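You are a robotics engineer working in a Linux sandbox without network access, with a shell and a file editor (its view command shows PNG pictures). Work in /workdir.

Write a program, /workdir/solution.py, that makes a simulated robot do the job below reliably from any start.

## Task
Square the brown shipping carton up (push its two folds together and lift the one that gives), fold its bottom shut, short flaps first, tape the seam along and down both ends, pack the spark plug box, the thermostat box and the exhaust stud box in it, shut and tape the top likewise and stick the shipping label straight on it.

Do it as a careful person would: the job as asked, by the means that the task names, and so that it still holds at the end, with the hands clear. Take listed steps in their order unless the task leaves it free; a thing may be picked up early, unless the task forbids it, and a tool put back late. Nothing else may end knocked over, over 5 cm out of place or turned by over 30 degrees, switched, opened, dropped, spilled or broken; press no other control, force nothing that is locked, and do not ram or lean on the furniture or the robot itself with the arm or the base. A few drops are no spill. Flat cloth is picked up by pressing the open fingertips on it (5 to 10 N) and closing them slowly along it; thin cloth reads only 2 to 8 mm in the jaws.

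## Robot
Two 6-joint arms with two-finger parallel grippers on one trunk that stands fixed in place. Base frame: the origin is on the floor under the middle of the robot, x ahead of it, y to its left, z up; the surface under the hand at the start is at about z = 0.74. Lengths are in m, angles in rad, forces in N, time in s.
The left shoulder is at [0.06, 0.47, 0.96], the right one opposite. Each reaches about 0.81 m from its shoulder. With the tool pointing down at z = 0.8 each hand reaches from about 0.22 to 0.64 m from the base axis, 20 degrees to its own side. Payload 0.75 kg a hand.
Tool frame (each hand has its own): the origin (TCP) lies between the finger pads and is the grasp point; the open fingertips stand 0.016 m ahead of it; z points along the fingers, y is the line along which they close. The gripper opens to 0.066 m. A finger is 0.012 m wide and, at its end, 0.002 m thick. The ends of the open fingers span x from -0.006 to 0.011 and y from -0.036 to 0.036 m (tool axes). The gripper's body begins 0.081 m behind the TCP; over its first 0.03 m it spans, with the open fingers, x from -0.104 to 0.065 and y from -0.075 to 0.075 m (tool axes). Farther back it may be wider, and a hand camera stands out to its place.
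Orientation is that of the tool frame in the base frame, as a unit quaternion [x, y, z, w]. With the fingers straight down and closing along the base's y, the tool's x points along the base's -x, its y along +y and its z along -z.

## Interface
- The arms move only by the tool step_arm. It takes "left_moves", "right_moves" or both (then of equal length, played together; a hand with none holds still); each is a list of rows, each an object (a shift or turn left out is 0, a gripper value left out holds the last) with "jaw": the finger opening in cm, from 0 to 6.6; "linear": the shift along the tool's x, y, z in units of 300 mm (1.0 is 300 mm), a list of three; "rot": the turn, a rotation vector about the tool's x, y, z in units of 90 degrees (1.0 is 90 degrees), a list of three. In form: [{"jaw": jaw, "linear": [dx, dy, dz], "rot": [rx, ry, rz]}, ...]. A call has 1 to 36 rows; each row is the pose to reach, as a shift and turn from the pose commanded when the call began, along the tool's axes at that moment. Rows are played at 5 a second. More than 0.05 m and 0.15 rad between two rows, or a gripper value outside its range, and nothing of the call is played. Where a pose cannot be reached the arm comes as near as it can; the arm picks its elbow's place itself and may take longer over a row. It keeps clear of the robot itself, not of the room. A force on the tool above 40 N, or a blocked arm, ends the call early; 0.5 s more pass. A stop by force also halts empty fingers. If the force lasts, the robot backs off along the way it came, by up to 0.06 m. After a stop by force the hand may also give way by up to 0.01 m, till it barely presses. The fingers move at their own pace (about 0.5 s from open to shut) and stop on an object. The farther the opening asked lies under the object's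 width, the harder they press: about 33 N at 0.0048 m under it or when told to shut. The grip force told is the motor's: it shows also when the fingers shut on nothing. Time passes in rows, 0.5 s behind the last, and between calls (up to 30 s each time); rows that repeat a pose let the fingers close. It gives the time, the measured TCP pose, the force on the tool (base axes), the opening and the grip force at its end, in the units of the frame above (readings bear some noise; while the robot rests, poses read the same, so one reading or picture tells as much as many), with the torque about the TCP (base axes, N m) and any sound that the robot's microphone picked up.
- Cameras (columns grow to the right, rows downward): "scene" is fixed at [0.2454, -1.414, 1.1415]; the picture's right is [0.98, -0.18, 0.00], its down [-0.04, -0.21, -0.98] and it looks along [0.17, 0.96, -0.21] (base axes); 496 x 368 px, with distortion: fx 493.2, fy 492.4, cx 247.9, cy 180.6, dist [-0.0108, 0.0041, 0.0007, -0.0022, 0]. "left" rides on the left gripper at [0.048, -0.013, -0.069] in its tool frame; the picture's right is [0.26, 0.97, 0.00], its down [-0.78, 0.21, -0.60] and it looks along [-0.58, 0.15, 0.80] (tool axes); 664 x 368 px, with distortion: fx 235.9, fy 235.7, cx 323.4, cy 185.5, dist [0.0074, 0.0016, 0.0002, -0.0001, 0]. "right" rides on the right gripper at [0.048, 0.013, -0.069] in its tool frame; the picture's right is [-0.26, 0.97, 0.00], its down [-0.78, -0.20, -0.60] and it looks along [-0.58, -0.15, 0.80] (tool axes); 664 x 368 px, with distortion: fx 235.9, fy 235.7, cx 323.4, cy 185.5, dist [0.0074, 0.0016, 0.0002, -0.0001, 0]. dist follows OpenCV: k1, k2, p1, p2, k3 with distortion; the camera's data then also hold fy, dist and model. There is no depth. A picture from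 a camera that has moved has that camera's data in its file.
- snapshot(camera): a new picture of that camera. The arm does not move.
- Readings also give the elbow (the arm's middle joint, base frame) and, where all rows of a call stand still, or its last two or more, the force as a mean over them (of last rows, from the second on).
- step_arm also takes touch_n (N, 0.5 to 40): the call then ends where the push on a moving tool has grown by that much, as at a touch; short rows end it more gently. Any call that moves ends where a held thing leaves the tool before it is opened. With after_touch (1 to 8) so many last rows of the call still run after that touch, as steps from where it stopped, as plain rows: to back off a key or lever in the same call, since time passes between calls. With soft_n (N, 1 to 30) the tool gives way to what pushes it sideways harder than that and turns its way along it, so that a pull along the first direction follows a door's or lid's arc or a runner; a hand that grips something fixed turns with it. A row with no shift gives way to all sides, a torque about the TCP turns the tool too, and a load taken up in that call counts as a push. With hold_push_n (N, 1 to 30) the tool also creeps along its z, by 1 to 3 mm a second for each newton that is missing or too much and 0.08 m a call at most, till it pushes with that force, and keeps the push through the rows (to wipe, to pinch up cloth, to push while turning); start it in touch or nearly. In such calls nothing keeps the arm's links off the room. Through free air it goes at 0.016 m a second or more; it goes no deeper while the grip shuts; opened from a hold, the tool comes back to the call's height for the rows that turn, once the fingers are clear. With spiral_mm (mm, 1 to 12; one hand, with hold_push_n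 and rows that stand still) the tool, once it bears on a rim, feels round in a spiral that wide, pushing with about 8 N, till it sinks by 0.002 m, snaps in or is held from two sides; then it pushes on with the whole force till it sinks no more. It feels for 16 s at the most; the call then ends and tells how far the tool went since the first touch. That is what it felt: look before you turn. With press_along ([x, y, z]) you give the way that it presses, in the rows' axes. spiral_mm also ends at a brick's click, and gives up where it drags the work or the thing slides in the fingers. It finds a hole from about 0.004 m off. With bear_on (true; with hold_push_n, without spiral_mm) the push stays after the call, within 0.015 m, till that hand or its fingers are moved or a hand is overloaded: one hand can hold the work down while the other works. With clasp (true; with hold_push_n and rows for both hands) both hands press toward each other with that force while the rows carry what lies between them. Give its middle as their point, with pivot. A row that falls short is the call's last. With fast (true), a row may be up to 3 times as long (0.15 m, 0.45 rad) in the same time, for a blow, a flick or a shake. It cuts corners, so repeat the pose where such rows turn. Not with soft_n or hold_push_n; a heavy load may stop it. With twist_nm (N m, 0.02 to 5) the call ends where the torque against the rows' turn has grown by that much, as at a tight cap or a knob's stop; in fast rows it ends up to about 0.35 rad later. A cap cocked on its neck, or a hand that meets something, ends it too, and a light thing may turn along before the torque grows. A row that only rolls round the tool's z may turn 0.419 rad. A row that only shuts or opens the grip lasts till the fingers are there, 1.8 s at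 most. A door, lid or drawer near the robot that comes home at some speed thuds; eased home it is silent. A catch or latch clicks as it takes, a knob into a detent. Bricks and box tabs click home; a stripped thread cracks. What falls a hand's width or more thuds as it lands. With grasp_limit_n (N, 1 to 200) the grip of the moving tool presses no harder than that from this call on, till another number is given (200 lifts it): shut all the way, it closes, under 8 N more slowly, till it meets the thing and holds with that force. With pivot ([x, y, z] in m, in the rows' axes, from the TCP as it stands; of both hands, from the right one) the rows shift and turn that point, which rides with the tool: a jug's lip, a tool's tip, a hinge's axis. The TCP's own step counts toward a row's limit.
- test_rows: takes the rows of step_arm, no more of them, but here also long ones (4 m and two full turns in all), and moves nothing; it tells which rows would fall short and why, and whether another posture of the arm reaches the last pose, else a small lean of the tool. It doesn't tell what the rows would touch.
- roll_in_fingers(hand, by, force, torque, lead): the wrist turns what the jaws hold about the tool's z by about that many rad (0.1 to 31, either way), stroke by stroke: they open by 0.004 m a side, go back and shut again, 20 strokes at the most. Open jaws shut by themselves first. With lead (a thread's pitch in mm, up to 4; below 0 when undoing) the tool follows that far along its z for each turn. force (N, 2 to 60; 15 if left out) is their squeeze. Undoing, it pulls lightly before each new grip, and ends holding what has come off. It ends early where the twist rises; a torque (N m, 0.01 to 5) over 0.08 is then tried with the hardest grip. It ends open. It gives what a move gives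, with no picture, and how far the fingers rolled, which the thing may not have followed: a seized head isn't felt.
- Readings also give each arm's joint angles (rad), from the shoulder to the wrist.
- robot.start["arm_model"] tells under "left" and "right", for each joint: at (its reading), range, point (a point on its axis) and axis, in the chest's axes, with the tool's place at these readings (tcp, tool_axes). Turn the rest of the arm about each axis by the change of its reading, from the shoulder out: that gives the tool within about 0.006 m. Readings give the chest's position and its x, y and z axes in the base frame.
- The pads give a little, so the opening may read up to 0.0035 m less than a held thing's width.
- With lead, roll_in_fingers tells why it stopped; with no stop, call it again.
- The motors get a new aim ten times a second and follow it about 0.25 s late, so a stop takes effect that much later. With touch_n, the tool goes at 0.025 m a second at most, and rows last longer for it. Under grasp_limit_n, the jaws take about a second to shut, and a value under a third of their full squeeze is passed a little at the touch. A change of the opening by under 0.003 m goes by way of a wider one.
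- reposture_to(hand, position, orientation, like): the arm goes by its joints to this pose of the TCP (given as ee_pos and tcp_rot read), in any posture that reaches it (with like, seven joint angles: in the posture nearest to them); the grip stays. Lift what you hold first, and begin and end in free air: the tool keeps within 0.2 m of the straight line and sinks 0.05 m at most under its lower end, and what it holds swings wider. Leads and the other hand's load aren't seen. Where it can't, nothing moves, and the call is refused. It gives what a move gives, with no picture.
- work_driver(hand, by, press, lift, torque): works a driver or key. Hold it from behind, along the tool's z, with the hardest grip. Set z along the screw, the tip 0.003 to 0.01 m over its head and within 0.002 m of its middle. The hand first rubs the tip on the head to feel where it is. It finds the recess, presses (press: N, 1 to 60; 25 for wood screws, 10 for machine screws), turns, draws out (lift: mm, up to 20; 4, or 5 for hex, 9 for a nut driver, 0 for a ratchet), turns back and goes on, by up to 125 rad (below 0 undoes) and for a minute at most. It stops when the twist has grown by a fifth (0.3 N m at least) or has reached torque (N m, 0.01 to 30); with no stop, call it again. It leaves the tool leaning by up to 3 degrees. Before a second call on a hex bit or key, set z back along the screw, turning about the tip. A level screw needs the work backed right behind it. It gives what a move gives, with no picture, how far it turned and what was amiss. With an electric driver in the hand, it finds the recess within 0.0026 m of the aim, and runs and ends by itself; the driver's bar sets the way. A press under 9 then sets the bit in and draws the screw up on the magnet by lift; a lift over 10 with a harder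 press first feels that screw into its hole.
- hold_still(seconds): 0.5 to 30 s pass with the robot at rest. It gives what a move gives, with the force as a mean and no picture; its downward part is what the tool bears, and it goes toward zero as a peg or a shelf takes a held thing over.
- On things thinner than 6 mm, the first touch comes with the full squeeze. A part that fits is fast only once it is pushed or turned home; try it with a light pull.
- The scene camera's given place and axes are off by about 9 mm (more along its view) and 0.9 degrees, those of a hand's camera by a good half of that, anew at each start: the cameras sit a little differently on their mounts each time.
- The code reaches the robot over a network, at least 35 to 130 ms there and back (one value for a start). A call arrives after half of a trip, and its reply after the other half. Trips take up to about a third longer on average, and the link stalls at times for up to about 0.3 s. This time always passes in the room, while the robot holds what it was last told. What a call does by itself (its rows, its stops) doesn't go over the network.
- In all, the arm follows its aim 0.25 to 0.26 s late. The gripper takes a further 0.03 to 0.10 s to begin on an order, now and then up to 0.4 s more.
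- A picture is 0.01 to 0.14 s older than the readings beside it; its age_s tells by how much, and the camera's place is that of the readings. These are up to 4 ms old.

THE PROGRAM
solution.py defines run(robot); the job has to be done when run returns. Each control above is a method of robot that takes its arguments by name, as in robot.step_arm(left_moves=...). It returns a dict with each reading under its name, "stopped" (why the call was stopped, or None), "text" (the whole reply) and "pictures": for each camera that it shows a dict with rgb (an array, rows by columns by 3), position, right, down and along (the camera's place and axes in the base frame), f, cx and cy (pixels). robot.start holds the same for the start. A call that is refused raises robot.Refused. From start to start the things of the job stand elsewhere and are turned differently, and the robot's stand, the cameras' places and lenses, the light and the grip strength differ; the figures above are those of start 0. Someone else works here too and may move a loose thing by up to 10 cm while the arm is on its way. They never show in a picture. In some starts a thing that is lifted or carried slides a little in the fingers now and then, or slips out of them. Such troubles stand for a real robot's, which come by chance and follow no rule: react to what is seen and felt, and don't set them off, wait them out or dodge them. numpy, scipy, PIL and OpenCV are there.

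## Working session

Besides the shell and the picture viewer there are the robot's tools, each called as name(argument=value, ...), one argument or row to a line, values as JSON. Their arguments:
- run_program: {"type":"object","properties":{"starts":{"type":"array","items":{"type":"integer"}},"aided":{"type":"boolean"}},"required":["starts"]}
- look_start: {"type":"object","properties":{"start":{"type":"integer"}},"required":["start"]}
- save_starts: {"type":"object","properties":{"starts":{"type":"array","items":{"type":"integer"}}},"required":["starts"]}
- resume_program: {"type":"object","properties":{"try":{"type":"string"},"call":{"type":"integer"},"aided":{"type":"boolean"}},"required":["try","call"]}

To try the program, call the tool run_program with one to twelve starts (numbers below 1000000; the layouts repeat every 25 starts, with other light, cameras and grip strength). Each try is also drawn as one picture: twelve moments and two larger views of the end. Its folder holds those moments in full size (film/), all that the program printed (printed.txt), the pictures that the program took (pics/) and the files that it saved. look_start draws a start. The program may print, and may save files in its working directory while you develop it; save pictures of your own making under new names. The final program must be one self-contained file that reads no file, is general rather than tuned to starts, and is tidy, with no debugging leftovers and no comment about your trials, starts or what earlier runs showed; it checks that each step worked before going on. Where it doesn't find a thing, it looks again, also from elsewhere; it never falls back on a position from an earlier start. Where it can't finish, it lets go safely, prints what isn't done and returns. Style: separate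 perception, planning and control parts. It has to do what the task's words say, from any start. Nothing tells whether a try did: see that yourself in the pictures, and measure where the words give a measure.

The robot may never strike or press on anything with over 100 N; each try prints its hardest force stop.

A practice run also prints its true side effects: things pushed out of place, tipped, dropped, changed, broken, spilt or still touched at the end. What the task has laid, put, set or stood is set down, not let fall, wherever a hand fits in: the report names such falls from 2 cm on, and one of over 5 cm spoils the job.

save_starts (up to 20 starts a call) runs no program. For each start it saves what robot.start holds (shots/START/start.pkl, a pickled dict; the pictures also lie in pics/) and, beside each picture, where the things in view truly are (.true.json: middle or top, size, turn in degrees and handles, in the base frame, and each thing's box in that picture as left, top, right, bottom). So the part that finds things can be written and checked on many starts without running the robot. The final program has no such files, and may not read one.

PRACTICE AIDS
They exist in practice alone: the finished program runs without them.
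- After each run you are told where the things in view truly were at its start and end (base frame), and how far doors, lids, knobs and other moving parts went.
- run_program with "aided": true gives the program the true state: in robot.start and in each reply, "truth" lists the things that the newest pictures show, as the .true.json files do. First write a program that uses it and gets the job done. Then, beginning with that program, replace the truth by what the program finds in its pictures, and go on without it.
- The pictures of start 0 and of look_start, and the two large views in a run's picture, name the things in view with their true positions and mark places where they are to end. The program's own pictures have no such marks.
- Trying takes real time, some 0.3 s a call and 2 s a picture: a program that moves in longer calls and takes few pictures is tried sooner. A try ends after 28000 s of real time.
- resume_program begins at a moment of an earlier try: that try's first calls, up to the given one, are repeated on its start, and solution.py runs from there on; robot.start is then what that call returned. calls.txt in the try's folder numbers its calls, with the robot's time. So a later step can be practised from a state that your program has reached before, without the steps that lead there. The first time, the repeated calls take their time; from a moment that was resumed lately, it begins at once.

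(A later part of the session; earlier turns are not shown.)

```bash
cd /workdir && cat src/b_kin.py src/h_plan.py src/m_ctrl.py src/p_job.py
```

```text
# =============================================================================
# Kinematics
# =============================================================================

UPPER_ARM, FOREARM, HAND = vec(0.0596, 0, 0.3), 0.3, 0.2
JOINT_MARGIN = 0.13
FINGERTIP = vec(0.003, 0, 0.016)
JAW_OPEN = 0.066
CAMERA_MOUNT = {"left": Pose((0.048, -0.013, -0.0695), rot((-0.5439, -0.418, 1.264))),
                "right": Pose((0.048, 0.013, -0.0703), rot((-0.448, -0.5821, 1.7595)))}


def six(values):
    """The robot lists seven joints, of which the third is fixed."""
    return np.delete(np.array(values, float), 2, axis=0)


class Chain:
    """One arm's geometry, with the errors of its joint readings and of its camera's mount."""

    def __init__(self, name, start):
        model = start["arm_model"][name]
        self.name = name
        self.side = 1.0 if name == "left" else -1.0
        self.mirror = np.diag([1.0, -self.side, 1.0])
        self.shoulder = np.round(np.add(model["point"][1], start["chest position"]), 3)
        self.low, self.high = (six(model["range"]) + [JOINT_MARGIN, -JOINT_MARGIN]).T
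        self.errors = np.zeros(12)
        self.white = None
        self.finger_mask = None

    def links(self, q):
        """Elbow, wrist and tool pose at these joint angles."""
        R = rot_z(q[0]) @ rot_y(q[1])
        elbow = R @ UPPER_ARM
        R = R @ rot_y(q[2] - np.pi / 2)
        wrist = elbow + R[:, 0] * FOREARM
        R = R @ rot_x(q[3]) @ rot_y(q[4]) @ rot_x(q[5]) @ rot_y(np.pi / 2)
        m, s = self.mirror, self.shoulder
        return m @ elbow + s, m @ wrist + s, Pose(m @ (wrist + R[:, 2] * HAND) + s, m @ R @ m)

    def tool(self, q):
        return self.links(q)[2]

    def solve(self, pose, bend=1):
        """Joint angles for a tool pose with the wrist bent this way (1 or -1), or None."""
        R = self.mirror @ pose.R @ self.mirror
        w = self.mirror @ (pose.p - self.shoulder) - R[:, 2] * HAND
        out, upper = np.hypot(w[0], w[1]), np.linalg.norm(UPPER_ARM)
        span = np.hypot(out, w[2])
        if not 0.1 < span < upper + FOREARM - 0.004:
            return None
        rise = np.arctan2(w[2], out) + np.arccos((upper**2 + span**2 - FOREARM**2) / (2 * upper * span))
        dip = np.arctan2(upper * np.sin(rise) - w[2], out - upper * np.cos(rise))
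        lean = np.arctan2(UPPER_ARM[2], UPPER_ARM[0]) - rise
        W = (rot_z(heading(w)) @ rot_y(dip)).T @ R @ rot_y(-np.pi / 2)
        q = vec(heading(w), lean, dip + np.pi / 2 - lean, np.arctan2(bend * W[1, 0], -bend * W[2, 0]),
                bend * np.arccos(np.clip(W[0, 0], -1, 1)), np.arctan2(bend * W[0, 1], bend * W[0, 2]))
        return q if (q > self.low).all() and (q < self.high).all() else None

    def mount(self, errors=None):
        e = self.errors if errors is None else errors
        nominal = CAMERA_MOUNT[self.name]
        return Pose(nominal.p + e[6:9], rot(e[9:]) @ nominal.R)

    def camera(self, reading, errors=None):
        e = self.errors if errors is None else errors
        return self.tool(reading + e[:6]) @ self.mount(e)


# =============================================================================
# Planning
# =============================================================================

def pointing(azimuth, dip, roll=0.0):
    """Tool axes with z along azimuth and dip; at roll 0 the camera is on the lower or near side."""
    return rot_z(azimuth) @ rot_y(np.pi / 2 + dip) @ rot_z(roll)


def tips_at(point, R):
    """The tool pose that has the middle between the fingertips at a point."""
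    return Pose(point - R @ FINGERTIP, R)


def rest_pose(chain):
    return Pose(chain.shoulder + vec(0.27, -0.04 * chain.side, 0.1), pointing(-0.2 * chain.side, 85 * DEG))


def viewpoint(chain, target, distance, R):
    """The tool pose with these axes from which the camera sees the target just past the fingertips."""
    sight = R @ unit((-0.3, 0.1 * chain.side, 0.95))
    return Pose(target - distance * sight - R @ CAMERA_MOUNT[chain.name].p, R)


def calibration_poses(chain, target, count):
    """Reachable views of the target whose joint angles differ as much as they can, in a short order."""
    toward = heading(target - chain.shoulder)
    options = []
    for turn in (-0.6, -0.3, 0, 0.3, 0.6):
        for dip in vec(55, 70, 85, 100, 115) * DEG:
            for roll in (-2.4, -1.6, -0.8, 0, 0.8, 1.6, 2.4):
                for distance in (0.27, 0.37):
                    pose = viewpoint(chain, target, distance, pointing(toward + turn, dip, roll))
                    q = chain.solve(pose)
                    steep = (pose @ chain.mount()).p[2] - target[2] > 0.7 * distance
                    if (q is not None and steep and 0.4 < q[4] < 1.9 and abs(q[3]) < 1.2 and q[2] > 0.6
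                            and pose.p[2] > TABLE + 0.17 and 0.25 < pose.p[0] < 0.5):
                        options.append((q * vec(2, 2, 2, 1.5, 1.5, 0.6), pose))
    chosen = options[:1]
    while options and len(chosen) < count:
        chosen.append(max(options, key=lambda o: min(np.linalg.norm(o[0] - c[0]) for c in chosen)))
    return [pose for _, pose in sorted(chosen, key=lambda o: o[0][5])]


def hand_spheres(jaw):
    """Spheres (x, y, z, radius) that cover the hand, in the tool frame."""
    fingers = [(0.004, side * (jaw / 2 + out), z, radius) for side in (-1, 1) for out, z, radius in
               ((0.001, 0.011, 0.005), (0.003, 0.001, 0.008), (0.007, -0.014, 0.013), (0.012, -0.035, 0.019),
                (0.014, -0.06, 0.025))]
    rail = [(0, y, -0.103, 0.023) for y in (-0.056, -0.028, 0, 0.028, 0.056)]
    cameras = [(0.05, y, -0.077, 0.016) for y in (-0.012, 0.012)] + [(-0.055, 0, -0.145, 0.02), (-0.09, 0, -0.13, 0.03)]
    return np.array(fingers + rail + cameras + [(0, 0, z, 0.036) for z in (-0.13, -0.165, -0.2)])


def arm_spheres(chain, joints, jaw):
    """Centres and radii of spheres that cover the hand and the arm's two long links."""
    elbow, wrist, tool = chain.links(joints)
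    hand = hand_spheres(jaw)
    links = np.vstack([np.linspace(wrist, elbow, 9)[1:], np.linspace(elbow, chain.shoulder, 9)[1:5]])
    return np.vstack([tool(hand[:, :3]), links]), np.concatenate([hand[:, 3], np.full(len(links), 0.03)])


# =============================================================================
# Control
# =============================================================================

ROW_TIME, ROWS_A_CALL = 0.2, 36
FAST, BRISK, SLOW, CREEP = 0.2, 0.12, 0.06, 0.025
TURN_RADIUS = 0.3


class Blocked(Failure):
    """A move was stopped or fell short."""


class Arm:
    """One arm's aim and the command that leads its soft, sticking joints there."""

    def __init__(self, name, start):
        self.name = name
        self.chain = Chain(name, start)
        self.read(start)
        self.jaw = JAW_OPEN
        self.lead = np.array([[-2.5, -50, -7, -3, -3.5, -2], [2.5, 11, 7, 3, 3.5, 2]]) * 1e-3
        self.aim_where_it_is()

    def read(self, reply):
        self.reading = six(reply[self.name + "_joint angles"])
        self.read_pose = Pose(reply[self.name + "_ee_pos"], Rotation.from_quat(reply[self.name + "_tcp_rot"]).as_matrix())
        self.force = np.array(reply[self.name + "_wrist_force"])
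        self.opening = reply[self.name + "_gripper_width"]

    def aim_where_it_is(self):
        self.sent = self.queued = self.read_pose
        self.goal = self.reading.copy()
        self.sense = np.zeros(6)

    @property
    def pose(self):
        return self.chain.tool(self.reading + self.chain.errors[:6])

    @property
    def joints(self):
        return self.goal + self.chain.errors[:6]

    @property
    def aim(self):
        return self.chain.tool(self.joints)

    def _lead_scale(self):
        """Lifting the shoulder takes the more lead the farther out the wrist is."""
        scale = np.ones((2, 6))
        scale[0, 1] = np.hypot(*(self.chain.links(self.goal)[1] - self.chain.shoulder)[:2])
        return scale

    def command(self, joints):
        """Take these joint angles as the aim; gives the pose to command for them."""
        goal = joints - self.chain.errors[:6]
        self.sense = np.clip(self.sense + (goal - self.goal) / 0.0012, -1, 1)
        self.goal = goal
        back, forth = self.lead * self._lead_scale()
        return self.chain.tool(goal + back + (forth - back) * (self.sense + 1) / 2)

    def learn(self, gain):
        """After a move in free air, adapt the leads to how far the joints have stayed behind."""
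        behind, scale = np.clip(self.goal - self.reading, -0.03, 0.03), self._lead_scale()
        for j in np.flatnonzero(np.abs(self.sense) > 0.9):
            way = int(self.sense[j] > 0)
            self.lead[way, j] += gain * behind[j] / scale[way, j]
            if j > 2:
                self.lead[1 - way, j] += 0.7 * gain * behind[j]

    def track(self, path):
        """A path as a function from its share to joint angles. It is a Pose to reach in a straight line,
        a list of them, a function from the share to a Pose, or a Swing."""
        start, first = self.aim, self.joints
        if isinstance(path, Swing):
            last = self.reach(path.pose, path.bend)
            return lambda share: first + share * (last - first)
        if isinstance(path, (Pose, list)):
            path = polyline([start] + (path if isinstance(path, list) else [path]))
        return lambda share: self.reach(path(share), np.sign(first[4]))

    def reach(self, pose, bend):
        joints = self.chain.solve(pose, bend)
        if joints is None:
            raise Failure(f"the {self.name} arm cannot reach {np.round(pose.p, 3)}")
        return joints


class Swing:
    """A pose to be reached by turning all joints evenly."""

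    def __init__(self, pose, bend=1):
        self.pose, self.bend = pose, bend


def stride(a, b):
    shift, turn = a.gap(b)
    return max(shift, turn * TURN_RADIUS)


def polyline(poses):
    marks = np.cumsum([0] + [stride(a, b) + 1e-9 for a, b in zip(poses, poses[1:])])

    def path(share):
        at = np.interp(share * marks[-1], marks, np.arange(len(poses)))
        k = min(int(at), len(poses) - 2)
        return poses[k].toward(poses[k + 1], at - k)
    return path


class Controller:
    """Plays paths of true tool poses on the robot and takes its pictures."""

    def __init__(self, robot):
        self.robot = robot
        self.left, self.right = self.arms = [Arm(name, robot.start) for name in ("left", "right")]
        self.rows = []

    def _read(self, reply):
        for arm in self.arms:
            arm.read(reply)

    def look(self, arm):
        self.play()
        return View(self.robot.snapshot(camera=arm.name)["pictures"][arm.name], arm.chain, arm.reading)

    def queue(self, paths, speed=BRISK, jaws=None):
        """Add rows for paths that run together, {arm: path}, easing in and out."""
        tracks = {arm: arm.track(path) for arm, path in paths.items()}
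        shares = np.linspace(0, 1, 49)
        steps = np.full(48, 1e-9)
        for arm, track in tracks.items():
            joints = np.array([track(share) for share in shares])
            if np.abs(np.diff(np.vstack([arm.joints, joints]), axis=0)).max() > 0.7:
                raise Failure(f"the {arm.name} wrist would have to flip")
            poses = [arm.chain.tool(q) for q in joints]
            steps = np.max([steps, [stride(a, b) for a, b in zip(poses, poses[1:])],
                            0.15 * np.abs(np.diff(joints, axis=0)).max(1)], 0)
        marks = np.concatenate([[0], np.cumsum(steps)])
        count = int(np.ceil(marks[-1] / (speed * ROW_TIME))) + (2 if marks[-1] > 0.012 else 0)
        pace = np.minimum(1, np.minimum(np.arange(1, count + 1) / 2, np.arange(count, 0, -1) ** 1.5 / 6))
        for arm, jaw in (jaws or {}).items():
            arm.jaw = jaw
        for share in np.interp(np.cumsum(pace) / pace.sum() * marks[-1], marks, shares):
            self._add_row({arm: arm.command(track(share)) for arm, track in tracks.items()})

    def _add_row(self, commands):
        gaps = [arm.queued.gap(pose) for arm, pose in commands.items()]
        parts = 1 + int(max([max(shift / 0.049, turn / 0.148) for shift, turn in gaps], default=0))
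        for k in range(parts, 0, -1):
            for arm, pose in commands.items():
                arm.queued = arm.queued.toward(pose, 1 / k)
            self.rows.append([(arm.queued, arm.jaw) for arm in self.arms])

    def play(self, **options):
        """Play the queued rows."""
        rows, self.rows = self.rows, []
        while rows:
            call, rows = rows[:ROWS_A_CALL], rows[ROWS_A_CALL:]
            moves = {}
            for arm, column in zip(self.arms, zip(*call)):
                steps = [(arm.sent.inverse() @ pose, jaw) for pose, jaw in column]
                moves[arm.name + "_moves"] = [{"jaw": round(100 * jaw, 3), "linear": (step.p / 0.3).tolist(),
                                               "rot": (rot_vector(step.R) / (90 * DEG)).tolist()} for step, jaw in steps]
            reply = self.robot.step_arm(**moves, **options)
            self._read(reply)
            for arm, (pose, _) in zip(self.arms, call[-1]):
                arm.sent = pose
            trouble = reply["stopped"] or next((reply[key] for key in reply if "out of reach" in key), None)
            if trouble:
                for arm in self.arms:
                    arm.aim_where_it_is()
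                raise Blocked(trouble)

    def move(self, paths, speed=BRISK, jaws=None, **options):
        self.queue(paths, speed, jaws)
        self.play(**options)

    def travel(self, paths, speed=FAST, jaws=None, within=None):
        """A move through free air; with a tolerance, it is corrected until the tools are within it."""
        self.move(paths, speed, jaws)
        for _ in range(3):
            for arm in paths:
                arm.learn(0.8 if within else 0.4)
            paths = [arm for arm in paths if within and arm.pose.gap(arm.aim)[0] > within]
            if not paths:
                break
            for arm in paths:
                behind = arm.goal - arm.reading
                arm.sense = np.where(np.abs(behind) > 0.002, np.sign(behind), arm.sense)
            self._add_row({arm: arm.command(arm.joints) for arm in paths})
            self.play()

    def grip(self, jaws, **options):
        for arm, jaw in jaws.items():
            arm.jaw = jaw
        self._add_row({})
        self._add_row({})
        self.play(**options)


# =============================================================================
# The job
# =============================================================================

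class Job:
    def __init__(self, robot):
        self.control = Controller(robot)
        self.left, self.right = self.arms = self.control.arms
        self.calibration = Calibration([arm.chain for arm in self.arms])
        self.survey = []

    def rest(self, *arms):
        self.control.travel({arm: Swing(rest_pose(arm.chain)) for arm in arms})

    def calibrate(self):
        control, calibration = self.control, self.calibration
        for y in (0.45, 0.2):
            control.travel({arm: Swing(Pose((0.36, (y - 0.07 * arm.chain.side) * arm.chain.side, 1.07), pointing(0, 100 * DEG)))
                            for arm in self.arms})
            self.survey += [control.look(arm) for arm in self.arms]
        place = find_flat_carton(self.survey[1::2])
        if place is None:
            raise Failure("the flat carton is nowhere to be seen")
        calibration.places.append(place)
        for arm, other in (self.arms, self.arms[::-1]):
            views = []
            for pose in calibration_poses(arm.chain, calibration.carton.p + 0.03 * arm.chain.side * EY, 6):
                control.travel({arm: Swing(pose), other: Swing(rest_pose(other.chain))})
                views.append(control.look(arm))
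                calibration.add(views[-1])
            calibration.fingers.append(match_fingers(views))
            self.survey += views
        fits = calibration.solve()
        note("calibration", fits, calibration.places, *[np.r_[a.chain.errors[:6] / DEG, a.chain.errors[6:] * 1e3].round(1) for a in self.arms])
```

```bash
cd /workdir && cat dev/harness.py dev/truth.py dev/exp.py dev/lib.py dev/dry.py show.py
```

```text
# ---- development harness ----
import pickle, os, builtins, traceback, sys, time, types
np.set_printoptions(precision=4, suppress=True, linewidth=220)
_out = open('out.txt', 'a')
class Spy:
    def __init__(s, robot):
        s._r = robot; s.start = robot.start; s.Refused = robot.Refused; s.n = 0; s.log = []; s.last = robot.start; s.T = {}; s.t = robot.start.get('time_s', 0)
        s.upd(robot.start)
    def upd(s, r):
        for x in r.get('truth', []): s.T[x['name'].replace('brown shipping ', '').replace('carton ', '')] = dict(x, n=s.n)
    def __getattr__(s, name):
        def call(**k):
            r = getattr(s._r, name)(**k); s.n += 1; s.upd(r)
            if 'time_s' in r: s.last = r; s.t = r['time_s']
            for key, v in r.items():
                if key not in s.start and key not in ('taken', 'stops so far', 'truth') and 'allow a turn' not in key and 'mean' not in key: note('!!', key, v)
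            e = dict(n=s.n, kind=name, r=r, state={k: v for k, v in s.last.items() if k not in ('truth', 'pictures', 'text')}, args=k)
            if JOB: e['aim'] = {a.name: a.joints for a in JOB.arms}; e['errors'] = {a.name: a.chain.errors.copy() for a in JOB.arms}; e['white'] = {a.name: a.chain.white for a in JOB.arms}
            s.log.append(e)
            return r
        return call
JOB = SPY = None
import re
def note(*a): builtins.print('[%d %.0fs]' % (SPY.n, SPY.t), re.sub(r'(?<=\S) +', ' ', re.sub(r'array|np.float64|\.(?=[ \],])|(?<=\[) +', '', ' '.join(map(str, a)))), file=_out, flush=True)
def scene(): JOB.control.play(); SPY.snapshot(camera='scene')
def st(tag, *arms):
    for a in arms or JOB.arms:
        note(tag, a.name[0], 'tip', a.pose(FINGERTIP).round(3), 'err', ((a.pose.p - a.aim.p) * 1e3).round(1), 'F', a.force, 'w', a.opening)
def angles(tag=''):
    T = {k: v for k, v in SPY.T.items() if v['n'] == SPY.n}
    c = T.get('carton', {})
    note(tag, c.get('centre'), c.get('yaw'), c.get('tilt'), ' '.join('%s=%.0f' % (''.join(w[0] for w in k.split()), v['now']) for k, v in sorted(T.items(), key=lambda i: i[0].split()[1:]) if 'now' in v))
class _P(pickle.Pickler):
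    def persistent_id(s, o):
        if o is SPY: return 'spy'
        if isinstance(o, (type, types.FunctionType)) and globals().get(o.__name__) is o and o.__module__ == Pose.__module__: return 'g:' + o.__name__
class _U(pickle.Unpickler):
    def persistent_load(s, i): return SPY if i == 'spy' else globals()[i[2:]]
def checkpoint(name):
    JOB.control.play()
    if SPY.log and SPY.log[-1]['kind'] == 'snapshot': SPY.hold_still(seconds=0.5)
    with open('ck_%s.pkl' % name, 'wb') as f: _P(f).dump((JOB, SPY.n, SPY.T))
    note('CHECKPOINT', name); builtins.print('ck', name, SPY.n)
def run(robot):
    global JOB, SPY
    SPY = Spy(robot); stages = list(STAGES)
    if robot.start.get('time_s', 1) > 0:
        JOB, SPY.n, SPY.T = _U(open('/workdir/runs/%s/ck_%s.pkl' % RESUME, 'rb')).load()
        if RESUME[1] in stages: stages = stages[stages.index(RESUME[1]) + 1:]
    else: JOB = Job(SPY)
    try:
        for name in stages:
            t = time.process_time()
            (getattr(JOB, name) if hasattr(JOB, name) else lambda: globals()[name](JOB))()
            note('cpu', round(time.process_time() - t, 1)); checkpoint(name)
    except Exception:
        note(''.join(l+'\n' for l in traceback.format_exc().split('\n') if l.strip(' ~^'))); builtins.print(traceback.format_exc()[-150:])
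        for c in ('scene', 'left', 'right'): SPY.snapshot(camera=c)
    finally:
        pickle.dump(SPY.log, open('log.pkl', 'wb'))
WN=['front','right','back','left']
def true_carton(T=None):
    T=T or SPY.T
    n=max(v.get('n',0) for k,v in T.items() if 'now' in v)
    w=max((T[k] for k in('right wall','left wall','back wall') if k in T),key=lambda v:v.get('n',0))
    sk=(180-w['now'] if 'back' in w['name'] else w['now'])*DEG
    fl=[[T.get(f'{s} {e} flap',{'now':0})['now']*DEG for s in WN] for e in('bottom','top')]
    K=Carton(Pose(),sk,fl);names=['carton','right wall','back wall','left wall']+[f'{s} {e} flap' for e in('bottom','top') for s in WN]
    A,B=[],[]
    for i,(nm,b) in enumerate(zip(names,K.panels())):
        if nm in T and T[nm].get('n',0)==n:
            A.append(b.pose.p);B.append(T[nm]['centre'])
            if i>3:A.append(K.flap(i%4,i//4-1).p);B.append(T[nm]['pivot'])
            elif i:A.append(K.wall(i)((-(WIDTH if i%2 else LENGTH)/2,0,0)));B.append(T[nm]['pivot'])
    A,B=np.array(A),np.array(B);U,_,V=np.linalg.svd((B-B.mean(0)).T@(A-A.mean(0)));R=U@np.diag([1,1,np.linalg.det(U@V)])@V
    K.pose=Pose(B.mean(0)-R@A.mean(0),R);K.err=np.abs(K.pose(A)-B).max();return K
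def wall():
    return SPY.T['right wall']['now'] if SPY.T['right wall']['n']>=SPY.T['left wall']['n'] else SPY.T['left wall']['now']
def gunrep(t):
    R=JOB.right;g=SPY.T['red tape gun'];P=R.pose@GRIP.inverse()
    note(t,'fresh' if g['n']==SPY.n else 'old','c',(P.local(g['centre'])*1e3).round(),'h',(P.local(g['handles'][0])*1e3).round(),g['yaw'],g['tilt'],'w',R.opening,'F',R.force,'dq',((R.reading-R.goal)*1e3).round())
    for k,v in SPY.T.items():
        if 'tape' in k and k!='red tape gun' and v['n']==SPY.n:note(v)
GRIP=tips_at(vec(-.19,.035,-.022),pointing(0,90*DEG))
def gunpick(J):
    c=J.control;L,R=J.arms;G=on_table(.404,-.486,10*DEG,.029)@Pose((.1425,-.053,0));J.G=G
    c.travel({R:Swing(G@GRIP+.1*EZ)},jaws={R:.045})
    c.travel({R:G@GRIP},SLOW,within=.001);gunrep('at');c.look(R)
    c.grip({R:0});gunrep('shut')
    c.move({R:R.aim+.02*EZ},CREEP);gunrep('2cm')
    c.move({R:R.aim+.15*EZ},SLOW);scene();c.look(R);gunrep('up');SPY.hold_still(seconds=4);gunrep('later')
def gunlay(J):
    c=J.control;L,R=J.arms;S=on_table(.42,-.17,0,.0122)
    def gun(x,z,lean):return S@Pose((x,0,z),axes(-EY,-EZ)@rot_z(lean*DEG))@GRIP
    c.queue({R:R.aim+.12*EZ});c.travel({R:Swing(gun(.08,.06,20))},BRISK,within=.002);scene();gunrep('vertical')
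    c.travel({L:Swing(tips_at(vec(.42,-.03,.79),pointing(-85*DEG,45*DEG)))});c.look(L)
    c.move({L:tips_at(vec(.42,-.06,.746),pointing(-85*DEG,45*DEG))},SLOW);st('',L)
    for z in(.025,.012,.005):c.move({R:gun(.08,z,20)},CREEP);gunrep(z)
    scene();c.look(L)
    for x in(.07,.05,.02,-.02,-.06):c.move({R:gun(x,.005,20)},CREEP);gunrep(x);angles()
    scene();c.look(L);gunrep('')
    for z in(.02,.04,.07):c.move({R:gun(x,z,20)},CREEP);gunrep(z)
    scene();c.look(L);gunrep('');angles()

def sq5(J):
    c=J.control;L,R=J.arms;C=J.C=J.calibration.carton;az=C.yaw;K=vec(-.001,0,.016);W=.055
    sg=np.sign(pointing(az+np.pi,1,90*DEG)[2,1]);up=vec(.004,sg*(W/2+.001),.016);lo=vec(.004,-sg*W/2,.016)
    def right(p,dip=69,pt=lo):
        RR=pointing(az+np.pi,dip*DEG,90*DEG);return Pose(C(p)-RR@pt,RR)
    def left(p,dip=67):
        RL=pointing(az,dip*DEG);return Pose(C(p)-RL@K,RL)
    def rep(t):note(t,(C.local(L.pose(K))*1e3).round(1),(C.local(R.pose(lo))*1e3).round(1),(C.local(R.pose(up))*1e3).round(),*[(a.force@C.R).round() for a in J.arms],'wall',wall(),(C.local(SPY.T['carton']['centre'])*1e3).round(),SPY.T['carton']['yaw'])
    H=FLAT_HALF
    c.travel({L:Swing(left((-H-.012,0,.1))),R:Swing(right((H+.014,0,.12)))},jaws={L:0.06,R:W})
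    c.travel({L:left((-H-.012,0,.015)),R:right((H+.014,0,.015))},BRISK,within=.001)
    c.move({L:left((-H-.010,0,.001)),R:right((H+.014,0,-.003))},CREEP);rep('table')
    zl,zr=C.local(L.pose(K))[2],C.local(R.pose(lo))[2]+.008
    c.move({L:left((-H-.002,0,zl-.0005))},CREEP)
    c.travel({R:right((H+.007,0,zr))},CREEP,within=.0007);rep('ready')
    c.move({R:right((H-.004,0,zr))},CREEP);rep('touch')
    for d,z in ((10,2),(15,5),(20,8),(25,10)):
        c.move({R:right((H-d*1e-3,0,zr+z*1e-3))},CREEP);rep(d)
        if wall()>4:break
    if wall()<=4:raise Failure('shut')
    piv=vec(FLAT_HALF-WIDTH,0,BOARD)
    def notch(a):return piv+WIDTH*vec(np.cos(a*DEG),0,np.sin(a*DEG))+vec(np.interp(a,[6,30,60,90],[-d*1e-3,-.008,-.003,0]),0,np.interp(a,[6,30,60],[-.001,-.003,-.006]))
    def arc(a):return right(notch(a),np.interp(a,[6,60],[69,55]))
    A=vec(6,20,45,75,94)
    for a,b in zip(A,A[1:]):
        c.move({R:lambda s:arc(a+s*(b-a)),L:left((-H-.002,0,zl+np.interp(b,[6,45,100],[-.0005,.002,.003])),np.interp(b,[6,45,100],[67,47,41]))},SLOW);rep('arc %.0f'%b)
def over5(J):
    c=J.control;L,R=J.arms;C=J.C;az=C.yaw;K=vec(-.001,0,.016);W=.055;piv=vec(FLAT_HALF-WIDTH,0,BOARD)
    sg=np.sign(pointing(az+np.pi,1,90*DEG)[2,1]);up=vec(.004,sg*(W/2+.001),.016);lo=vec(.004,-sg*W/2,.016)
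    def right(p,dip=69,pt=lo):
        RR=pointing(az+np.pi,dip*DEG,90*DEG);return Pose(C(p)-RR@pt,RR)
    def rep(t):note(t,(C.local(R.pose(lo))*1e3).round(1),(C.local(R.pose(up))*1e3).round(),((R.pose.p-R.aim.p)@C.R*1e3).round(),(R.force@C.R).round(),'wall',wall(),(C.local(SPY.T['carton']['centre'])*1e3).round(),SPY.T['carton']['yaw'])
    def top(a,press,shift=0):return right(piv+WIDTH*vec(np.cos(a*DEG),0,np.sin(a*DEG))+vec(shift-W,0,BOARD-press),np.interp(a,[94,110],[92,100]),up)
    p=C.local(R.aim(lo))
    c.move({R:lambda s:right(p,55+s*31)},SLOW);rep('land')
    c.move({R:top(94,.015)},CREEP);rep('press');scene()
    c.move({L:L.aim-.1*L.aim.R[:,2]},SLOW);rep('left off')
    A=vec(94,110,130,110,90,70);S=[0,0,.02,.02,.02,.02];Pr=[.015,.015,.008,.004,.002,0]
    for k in range(5):c.move({R:lambda s:top(*[np.interp(k+s,range(6),X) for X in(A,Pr,S)])},SLOW);rep(A[k+1])
    c.move({R:R.aim+.06*EZ},SLOW);rep('up')
    scene();SPY.hold_still(seconds=5);angles()
def clasp_hand(K,k,u,v,tau,gap,flip=1):
    sg=1 if k==3 else -1;W=K.wall(k)
    R=K.pose.R@axes(vec(sg*np.cos(tau),-np.sin(tau),0),x=-EY*flip)
    return Pose(W((u*-sg,-BOARD-gap-.005*abs(R[:,0]@W.R[:,1]),v))-R@vec(.004,0,.016),R)
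def krep(t):
    K=true_carton();note(t,K.pose.p.round(3),'rv',(rot_vector(K.pose.R)/DEG).round(),'skew %.0f'%(K.skew/DEG),(K.flaps/DEG).round().astype(int).tolist(),*[x for a in JOB.arms for x in(a.name[0],((a.pose.p-a.aim.p)*1e3).round(),a.force.round())])
def stand1(J):
    c=J.control;L,R=J.arms;K0=true_carton();WK={L:3,R:1};U={L:-.018,R:.032}
    c.travel({a:Swing(clasp_hand(K0,WK[a],U[a],0,30*DEG,.07)+.08*EZ) for a in J.arms},jaws={L:.06,R:.06})
    c.travel({a:clasp_hand(K0,WK[a],U[a],0,30*DEG,.012) for a in J.arms},BRISK,within=.002);K0=true_carton();krep('near')
    for g in(-.003,-.009,-.015):c.move({a:clasp_hand(K0,WK[a],U[a],0,30*DEG,g) for a in J.arms},CREEP);krep('clasp')
    scene();c.look(L);c.look(R)
    P0=K0.pose;P1=on_table(.41,-.08,-90*DEG,.127)
    def at(s):
        K=Carton(P0.toward(P1,s),K0.skew);low=min(b.corners[:,2].min() for b in K.panels())
        K.pose=K.pose+(TABLE+.02-low)*EZ;return K
    c.move({a:a.aim+.02*EZ for a in J.arms},SLOW);krep('lift')
    for k in range(3):
        c.move({a:(lambda s,a=a:clasp_hand(at((k+s)/3),WK[a],U[a],0,30*DEG*(1-(k+s)/3),-.015)) for a in J.arms},BRISK);krep('turn');scene()
    c.move({a:a.aim-.02*EZ for a in J.arms},CREEP);krep('down')
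    c.move({a:a.aim-.04*a.aim.R[:,2] for a in J.arms},SLOW);krep('free');scene()
def guntest(J):
    global GRIP
    c=J.control;L,R=J.arms
    c.travel({a:a.aim+.05*EZ for a in J.arms});J.rest(L,R)
    for x,z,d in ((-.176,-.023,70),(-.172,-.023,63),(-.184,-.025,85)):
        c.travel({R:Swing(Pose((.42,-.49,1.0),pointing(0,100*DEG)))},jaws={R:.04});c.look(R);g=SPY.T['red tape gun']
        G=on_table(*g['centre'][:2],g['yaw']*DEG,.029)@Pose((.1425,-.053,0));GRIP=tips_at(vec(x,.035,z),pointing(0,d*DEG))
        P=G@GRIP;note(x,z,d)
        c.travel({R:P-.06*P.R[:,2]});c.travel({R:P},SLOW,within=.001);c.grip({R:0});gunrep('shut')
        c.move({R:R.aim+.12*EZ},SLOW);scene();c.look(R);gunrep('up');SPY.hold_still(seconds=6);gunrep('later')
        c.move({R:P},SLOW);c.grip({R:.04});gunrep('back');c.move({R:P-.06*P.R[:,2]})
def pinch(K,k,end,x,depth,slant,angle):
    F=K.flap(k,end,angle);R=axes(vec(np.sin(slant),0,-np.cos(slant)),x=-EX)
    return F@tips_at(vec(x,-BOARD/2,FLAP-depth),R)
def stand2(J):
    c=J.control;L,R=J.arms;K0=true_carton()
    def hold(K,a):return pinch(K,2,0,-.025,.033,40*DEG,a*DEG)
    P=hold(K0,-12)
    c.travel({R:Swing(P-.06*P.R[:,2]+.06*EZ),L:Swing(rest_pose(L.chain))},jaws={R:.04})
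    c.queue({R:P-.06*P.R[:,2]-.005*EZ});c.travel({R:P},SLOW,within=.002);krep('near');scene()
    c.grip({R:0});krep('pinched');note(R.opening)
    P0=K0.pose;P1=on_table(.40,-.08,-90*DEG,.127)
    def at(s):
        K=Carton(P0.toward(P1,s),K0.skew);low=min(b.corners[:,2].min() for b in K.panels())
        K.pose=K.pose+(TABLE+.012*min(1,s*2)-low)*EZ;return hold(K,-12*max(0,1-4*s))
    for k in range(2):c.move({R:lambda s:at((k+s)/2)},BRISK);krep('turn');scene()
    c.move({R:R.aim-.013*EZ},CREEP);krep('down')
    c.grip({R:.04});c.move({R:R.aim-.08*R.aim.R[:,2]});krep('free');scene()
def short1(J):
    c=J.control;L,R=J.arms;K0=true_carton();WK={L:3,R:1};J.K=K0
    def hand(a,ang,r=.06,gap=0,dip=50,y=0):
        K=Carton(K0.pose@Pose(R=rot_z(np.interp(ang,[0,70],[0,-.32*(np.pi/2-K0.skew)]))),np.interp(ang,[0,70],[K0.skew,np.pi/2]));W=K.wall(WK[a])
        return Pose(K.flap(WK[a],0,ang*DEG)((y,-BOARD-.005-gap,r))-pointing(heading(W.R[:,1]),dip*DEG)@FINGERTIP,pointing(heading(W.R[:,1]),dip*DEG))
    dip=lambda ang:np.interp(ang,[0,90,120],[35,50,55])
    c.travel({a:Swing(hand(a,0,gap=.04,dip=35)+.02*EZ) for a in J.arms},jaws={L:.06,R:.06})
    c.travel({a:hand(a,0,gap=.008,dip=35) for a in J.arms},SLOW,within=.002)
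    A=[0,30,60,90,20,115,30]
    for p,q in zip(A,A[1:]):
        c.move({a:(lambda s,a=a:hand(a,p+s*(q-p),dip=dip(p+s*(q-p)))) for a in J.arms},SLOW);krep(q)
        if q in(90,20,115):scene()
    scene();c.look(L);c.look(R)
import pickle,glob,sys,os,time
sys.path.insert(0,'/workdir')
from mont import mont
exec(compile(''.join(open(f).read() for f in sorted(glob.glob('/workdir/src/*.py'))),'/workdir/solution.py','exec'))
np.set_printoptions(precision=4,suppress=True,linewidth=220)
def note(*a):print(*a)
START=pickle.load(open('/workdir/shots/0/start.pkl','rb'))
CH={h:Chain(h,START) for h in('left','right')};LC,RC=CH['left'],CH['right']
def rundir(d):return sorted(glob.glob(f'/workdir/runs/{d}*'))[0] if not os.path.isdir(f'/workdir/runs/{d}') else f'/workdir/runs/{d}'
def load(d):return pickle.load(open(rundir(d)+'/log.pkl','rb'))
def truth(r):return {x['name'].replace('brown shipping ','').replace('carton ',''):x for x in r.get('truth',[])}
class Fixed:
    white=None;name='scene'
    def __init__(s,p):
        U,_,V=np.linalg.svd(np.c_[p['right'],p['down'],p['along']]);s.P=Pose(p['position'],U@V);s.white=vec(0.03,-.15)
    def camera(s,r,e=None):return s.P
def views(d,scene=False):
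    L=load(d);ch={h:Chain(h,START) for h in CH};o=[];T={}
    for h in ch:ch[h].errors=L[-1]['errors'][h];ch[h].white=L[-1]['white'][h]
    for e in L:
        T={**T,**{k:dict(x,n=e['n']) for k,x in truth(e['r']).items()}}
        for h,p in e['r']['pictures'].items():
            if h=='scene' and not scene:continue
            v=View(p,Fixed(p),None) if h=='scene' else View(p,ch[h],six(e['state'][h+'_joint angles']))
            v.n=e['n'];v.T=T;v.state=e['state'];v.raw=p['rgb'];v.chains=ch;o.append(v)
    return o
def img(v,s=1,g=.8):return cv2.resize((255*(v.raw[...,::-1]/255.)**g).astype(np.uint8),None,fx=s,fy=s,interpolation=cv2.INTER_CUBIC)
def draw(im,v,P,col=(0,0,255),closed=True,pose=None):
    s=im.shape[1]/v.size[0];cv2.polylines(im,[np.round(np.clip((v.project(P,pose)+.5)*s-.5,-1e4,1e4)*16).astype(np.int32)],closed,col,1,cv2.LINE_AA,4)
def drawblock(im,v,b,col=(0,0,255)):
    c=b.corners
    for f in([0,1,3,2],[4,5,7,6],[0,1,5,4],[2,3,7,6]):draw(im,v,c[f],col)
exec(open('/workdir/dev/truth.py').read())
def feas(ch,poses):
    o=[]
    for b in(1,-1):
        Q=[ch.solve(p,b) for p in poses]
        if any(q is None for q in Q):o.append('%d: fail %s'%(b,''.join('x' if q is None else '.' for q in Q)));continue
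        Q=np.array(Q);sp=[np.linalg.norm(ch.links(q)[1]-ch.shoulder) for q in Q]
        o.append('%d: span %.2f-%.2f '%(b,min(sp),max(sp))+' '.join('%d..%d'%(a,c) for a,c in zip(Q.min(0)[3:]/DEG,Q.max(0)[3:]/DEG))+' jump %d'%(np.abs(np.diff(Q,axis=0)).max()/DEG if len(Q)>1 else 0))
    return ' | '.join(o)
def steps(d):
    T={}
    for e in load(d):
        T={**T,**{k:dict(x,n=e['n']) for k,x in truth(e['r']).items()}};e['T']=T
        e['tool']={h:CH[h].tool(six(e['state'][h+'_joint angles'])+e['errors'][h][:6]) for h in CH}
        yield e
import os,sys,pickle
os.makedirs('/tmp/dry',exist_ok=True);os.chdir('/tmp/dry');open('out.txt','w')
G={'__name__':'sol'};exec(compile(open('/workdir/solution.py').read(),'/workdir/solution.py','exec'),G)
import numpy as np
d,ck=G['RESUME'];L=pickle.load(open(f'/workdir/runs/{d}/log.pkl','rb'))
class Fake:
    Refused=RuntimeError
    start=dict(L[-1]['state'],pictures={})
    t=1.
    def step_arm(s,**k):
        r=dict(s.start);s.t+=0.6+0.2*len(k.get('left_moves',[]));r['time_s']=s.t;r['stopped']=None
        for a in G['JOB'].arms:
            r[a.name+'_joint angles']=list(np.insert(a.goal,2,0));r[a.name+'_gripper_width']=max(a.jaw,float(os.environ.get('W',0.003)))
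        return r
    hold_still=step_arm
    def snapshot(s,camera):
        for e in L[::-1]:
            if camera in e['r']['pictures']:return e['r']
        return dict(pictures=pickle.load(open('/workdir/shots/0/start.pkl','rb'))['pictures'])
G['run'](Fake());o=open('out.txt').read();o=''.join(l+'\n' for l in o.split('\n') if 'text taken' not in l and l);print(o[o.index('Traceback'):][-900:] if 'Traceback' in o else o[-int(os.environ.get('N',40)):])
if os.environ.get('Q'):
    for e in G['SPY'].log:
        if e['kind']=='step_arm':print(e['n'],*[np.degrees(q).round().astype(int) for q in e['aim'].values()])
import sys,glob,os,re,cv2,numpy as np
from mont import mont
# show.py [run|-] [regex of pics] [cols] [scale] ; prints out.txt if first arg ends with '+'
a=sys.argv[1:]+[None]*5
d=a[0].rstrip('+') if a[0] else '-'
d=sorted(glob.glob('runs/*'))[-1] if d in('-','') else sorted(glob.glob('runs/'+d+'*'))[0]
if a[0] and a[0].endswith('+'):print(d);print(''.join(l[:230].rstrip('\n')+'\n' for l in open(d+'/out.txt')))
fs=[f for f in sorted(glob.glob(d+'/pics/*.png')+glob.glob(d+'/film/*.png')) if re.search(a[1] or 'pics',f)]
if a[4]:fs=eval('fs['+a[4]+']')
ims=[]
for f in fs:
    im=cv2.imread(f);im=(255*(im/255.)**.8).astype(np.uint8);cv2.putText(im,os.path.basename(f)[:-4],(3,16),0,.6,(0,0,255),2);ims.append(im)
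if ims:mont(ims,'v/a.png',int(a[2] or 4),float(a[3] or .7))
print(len(ims),'pics');os.system('date +%T')
```

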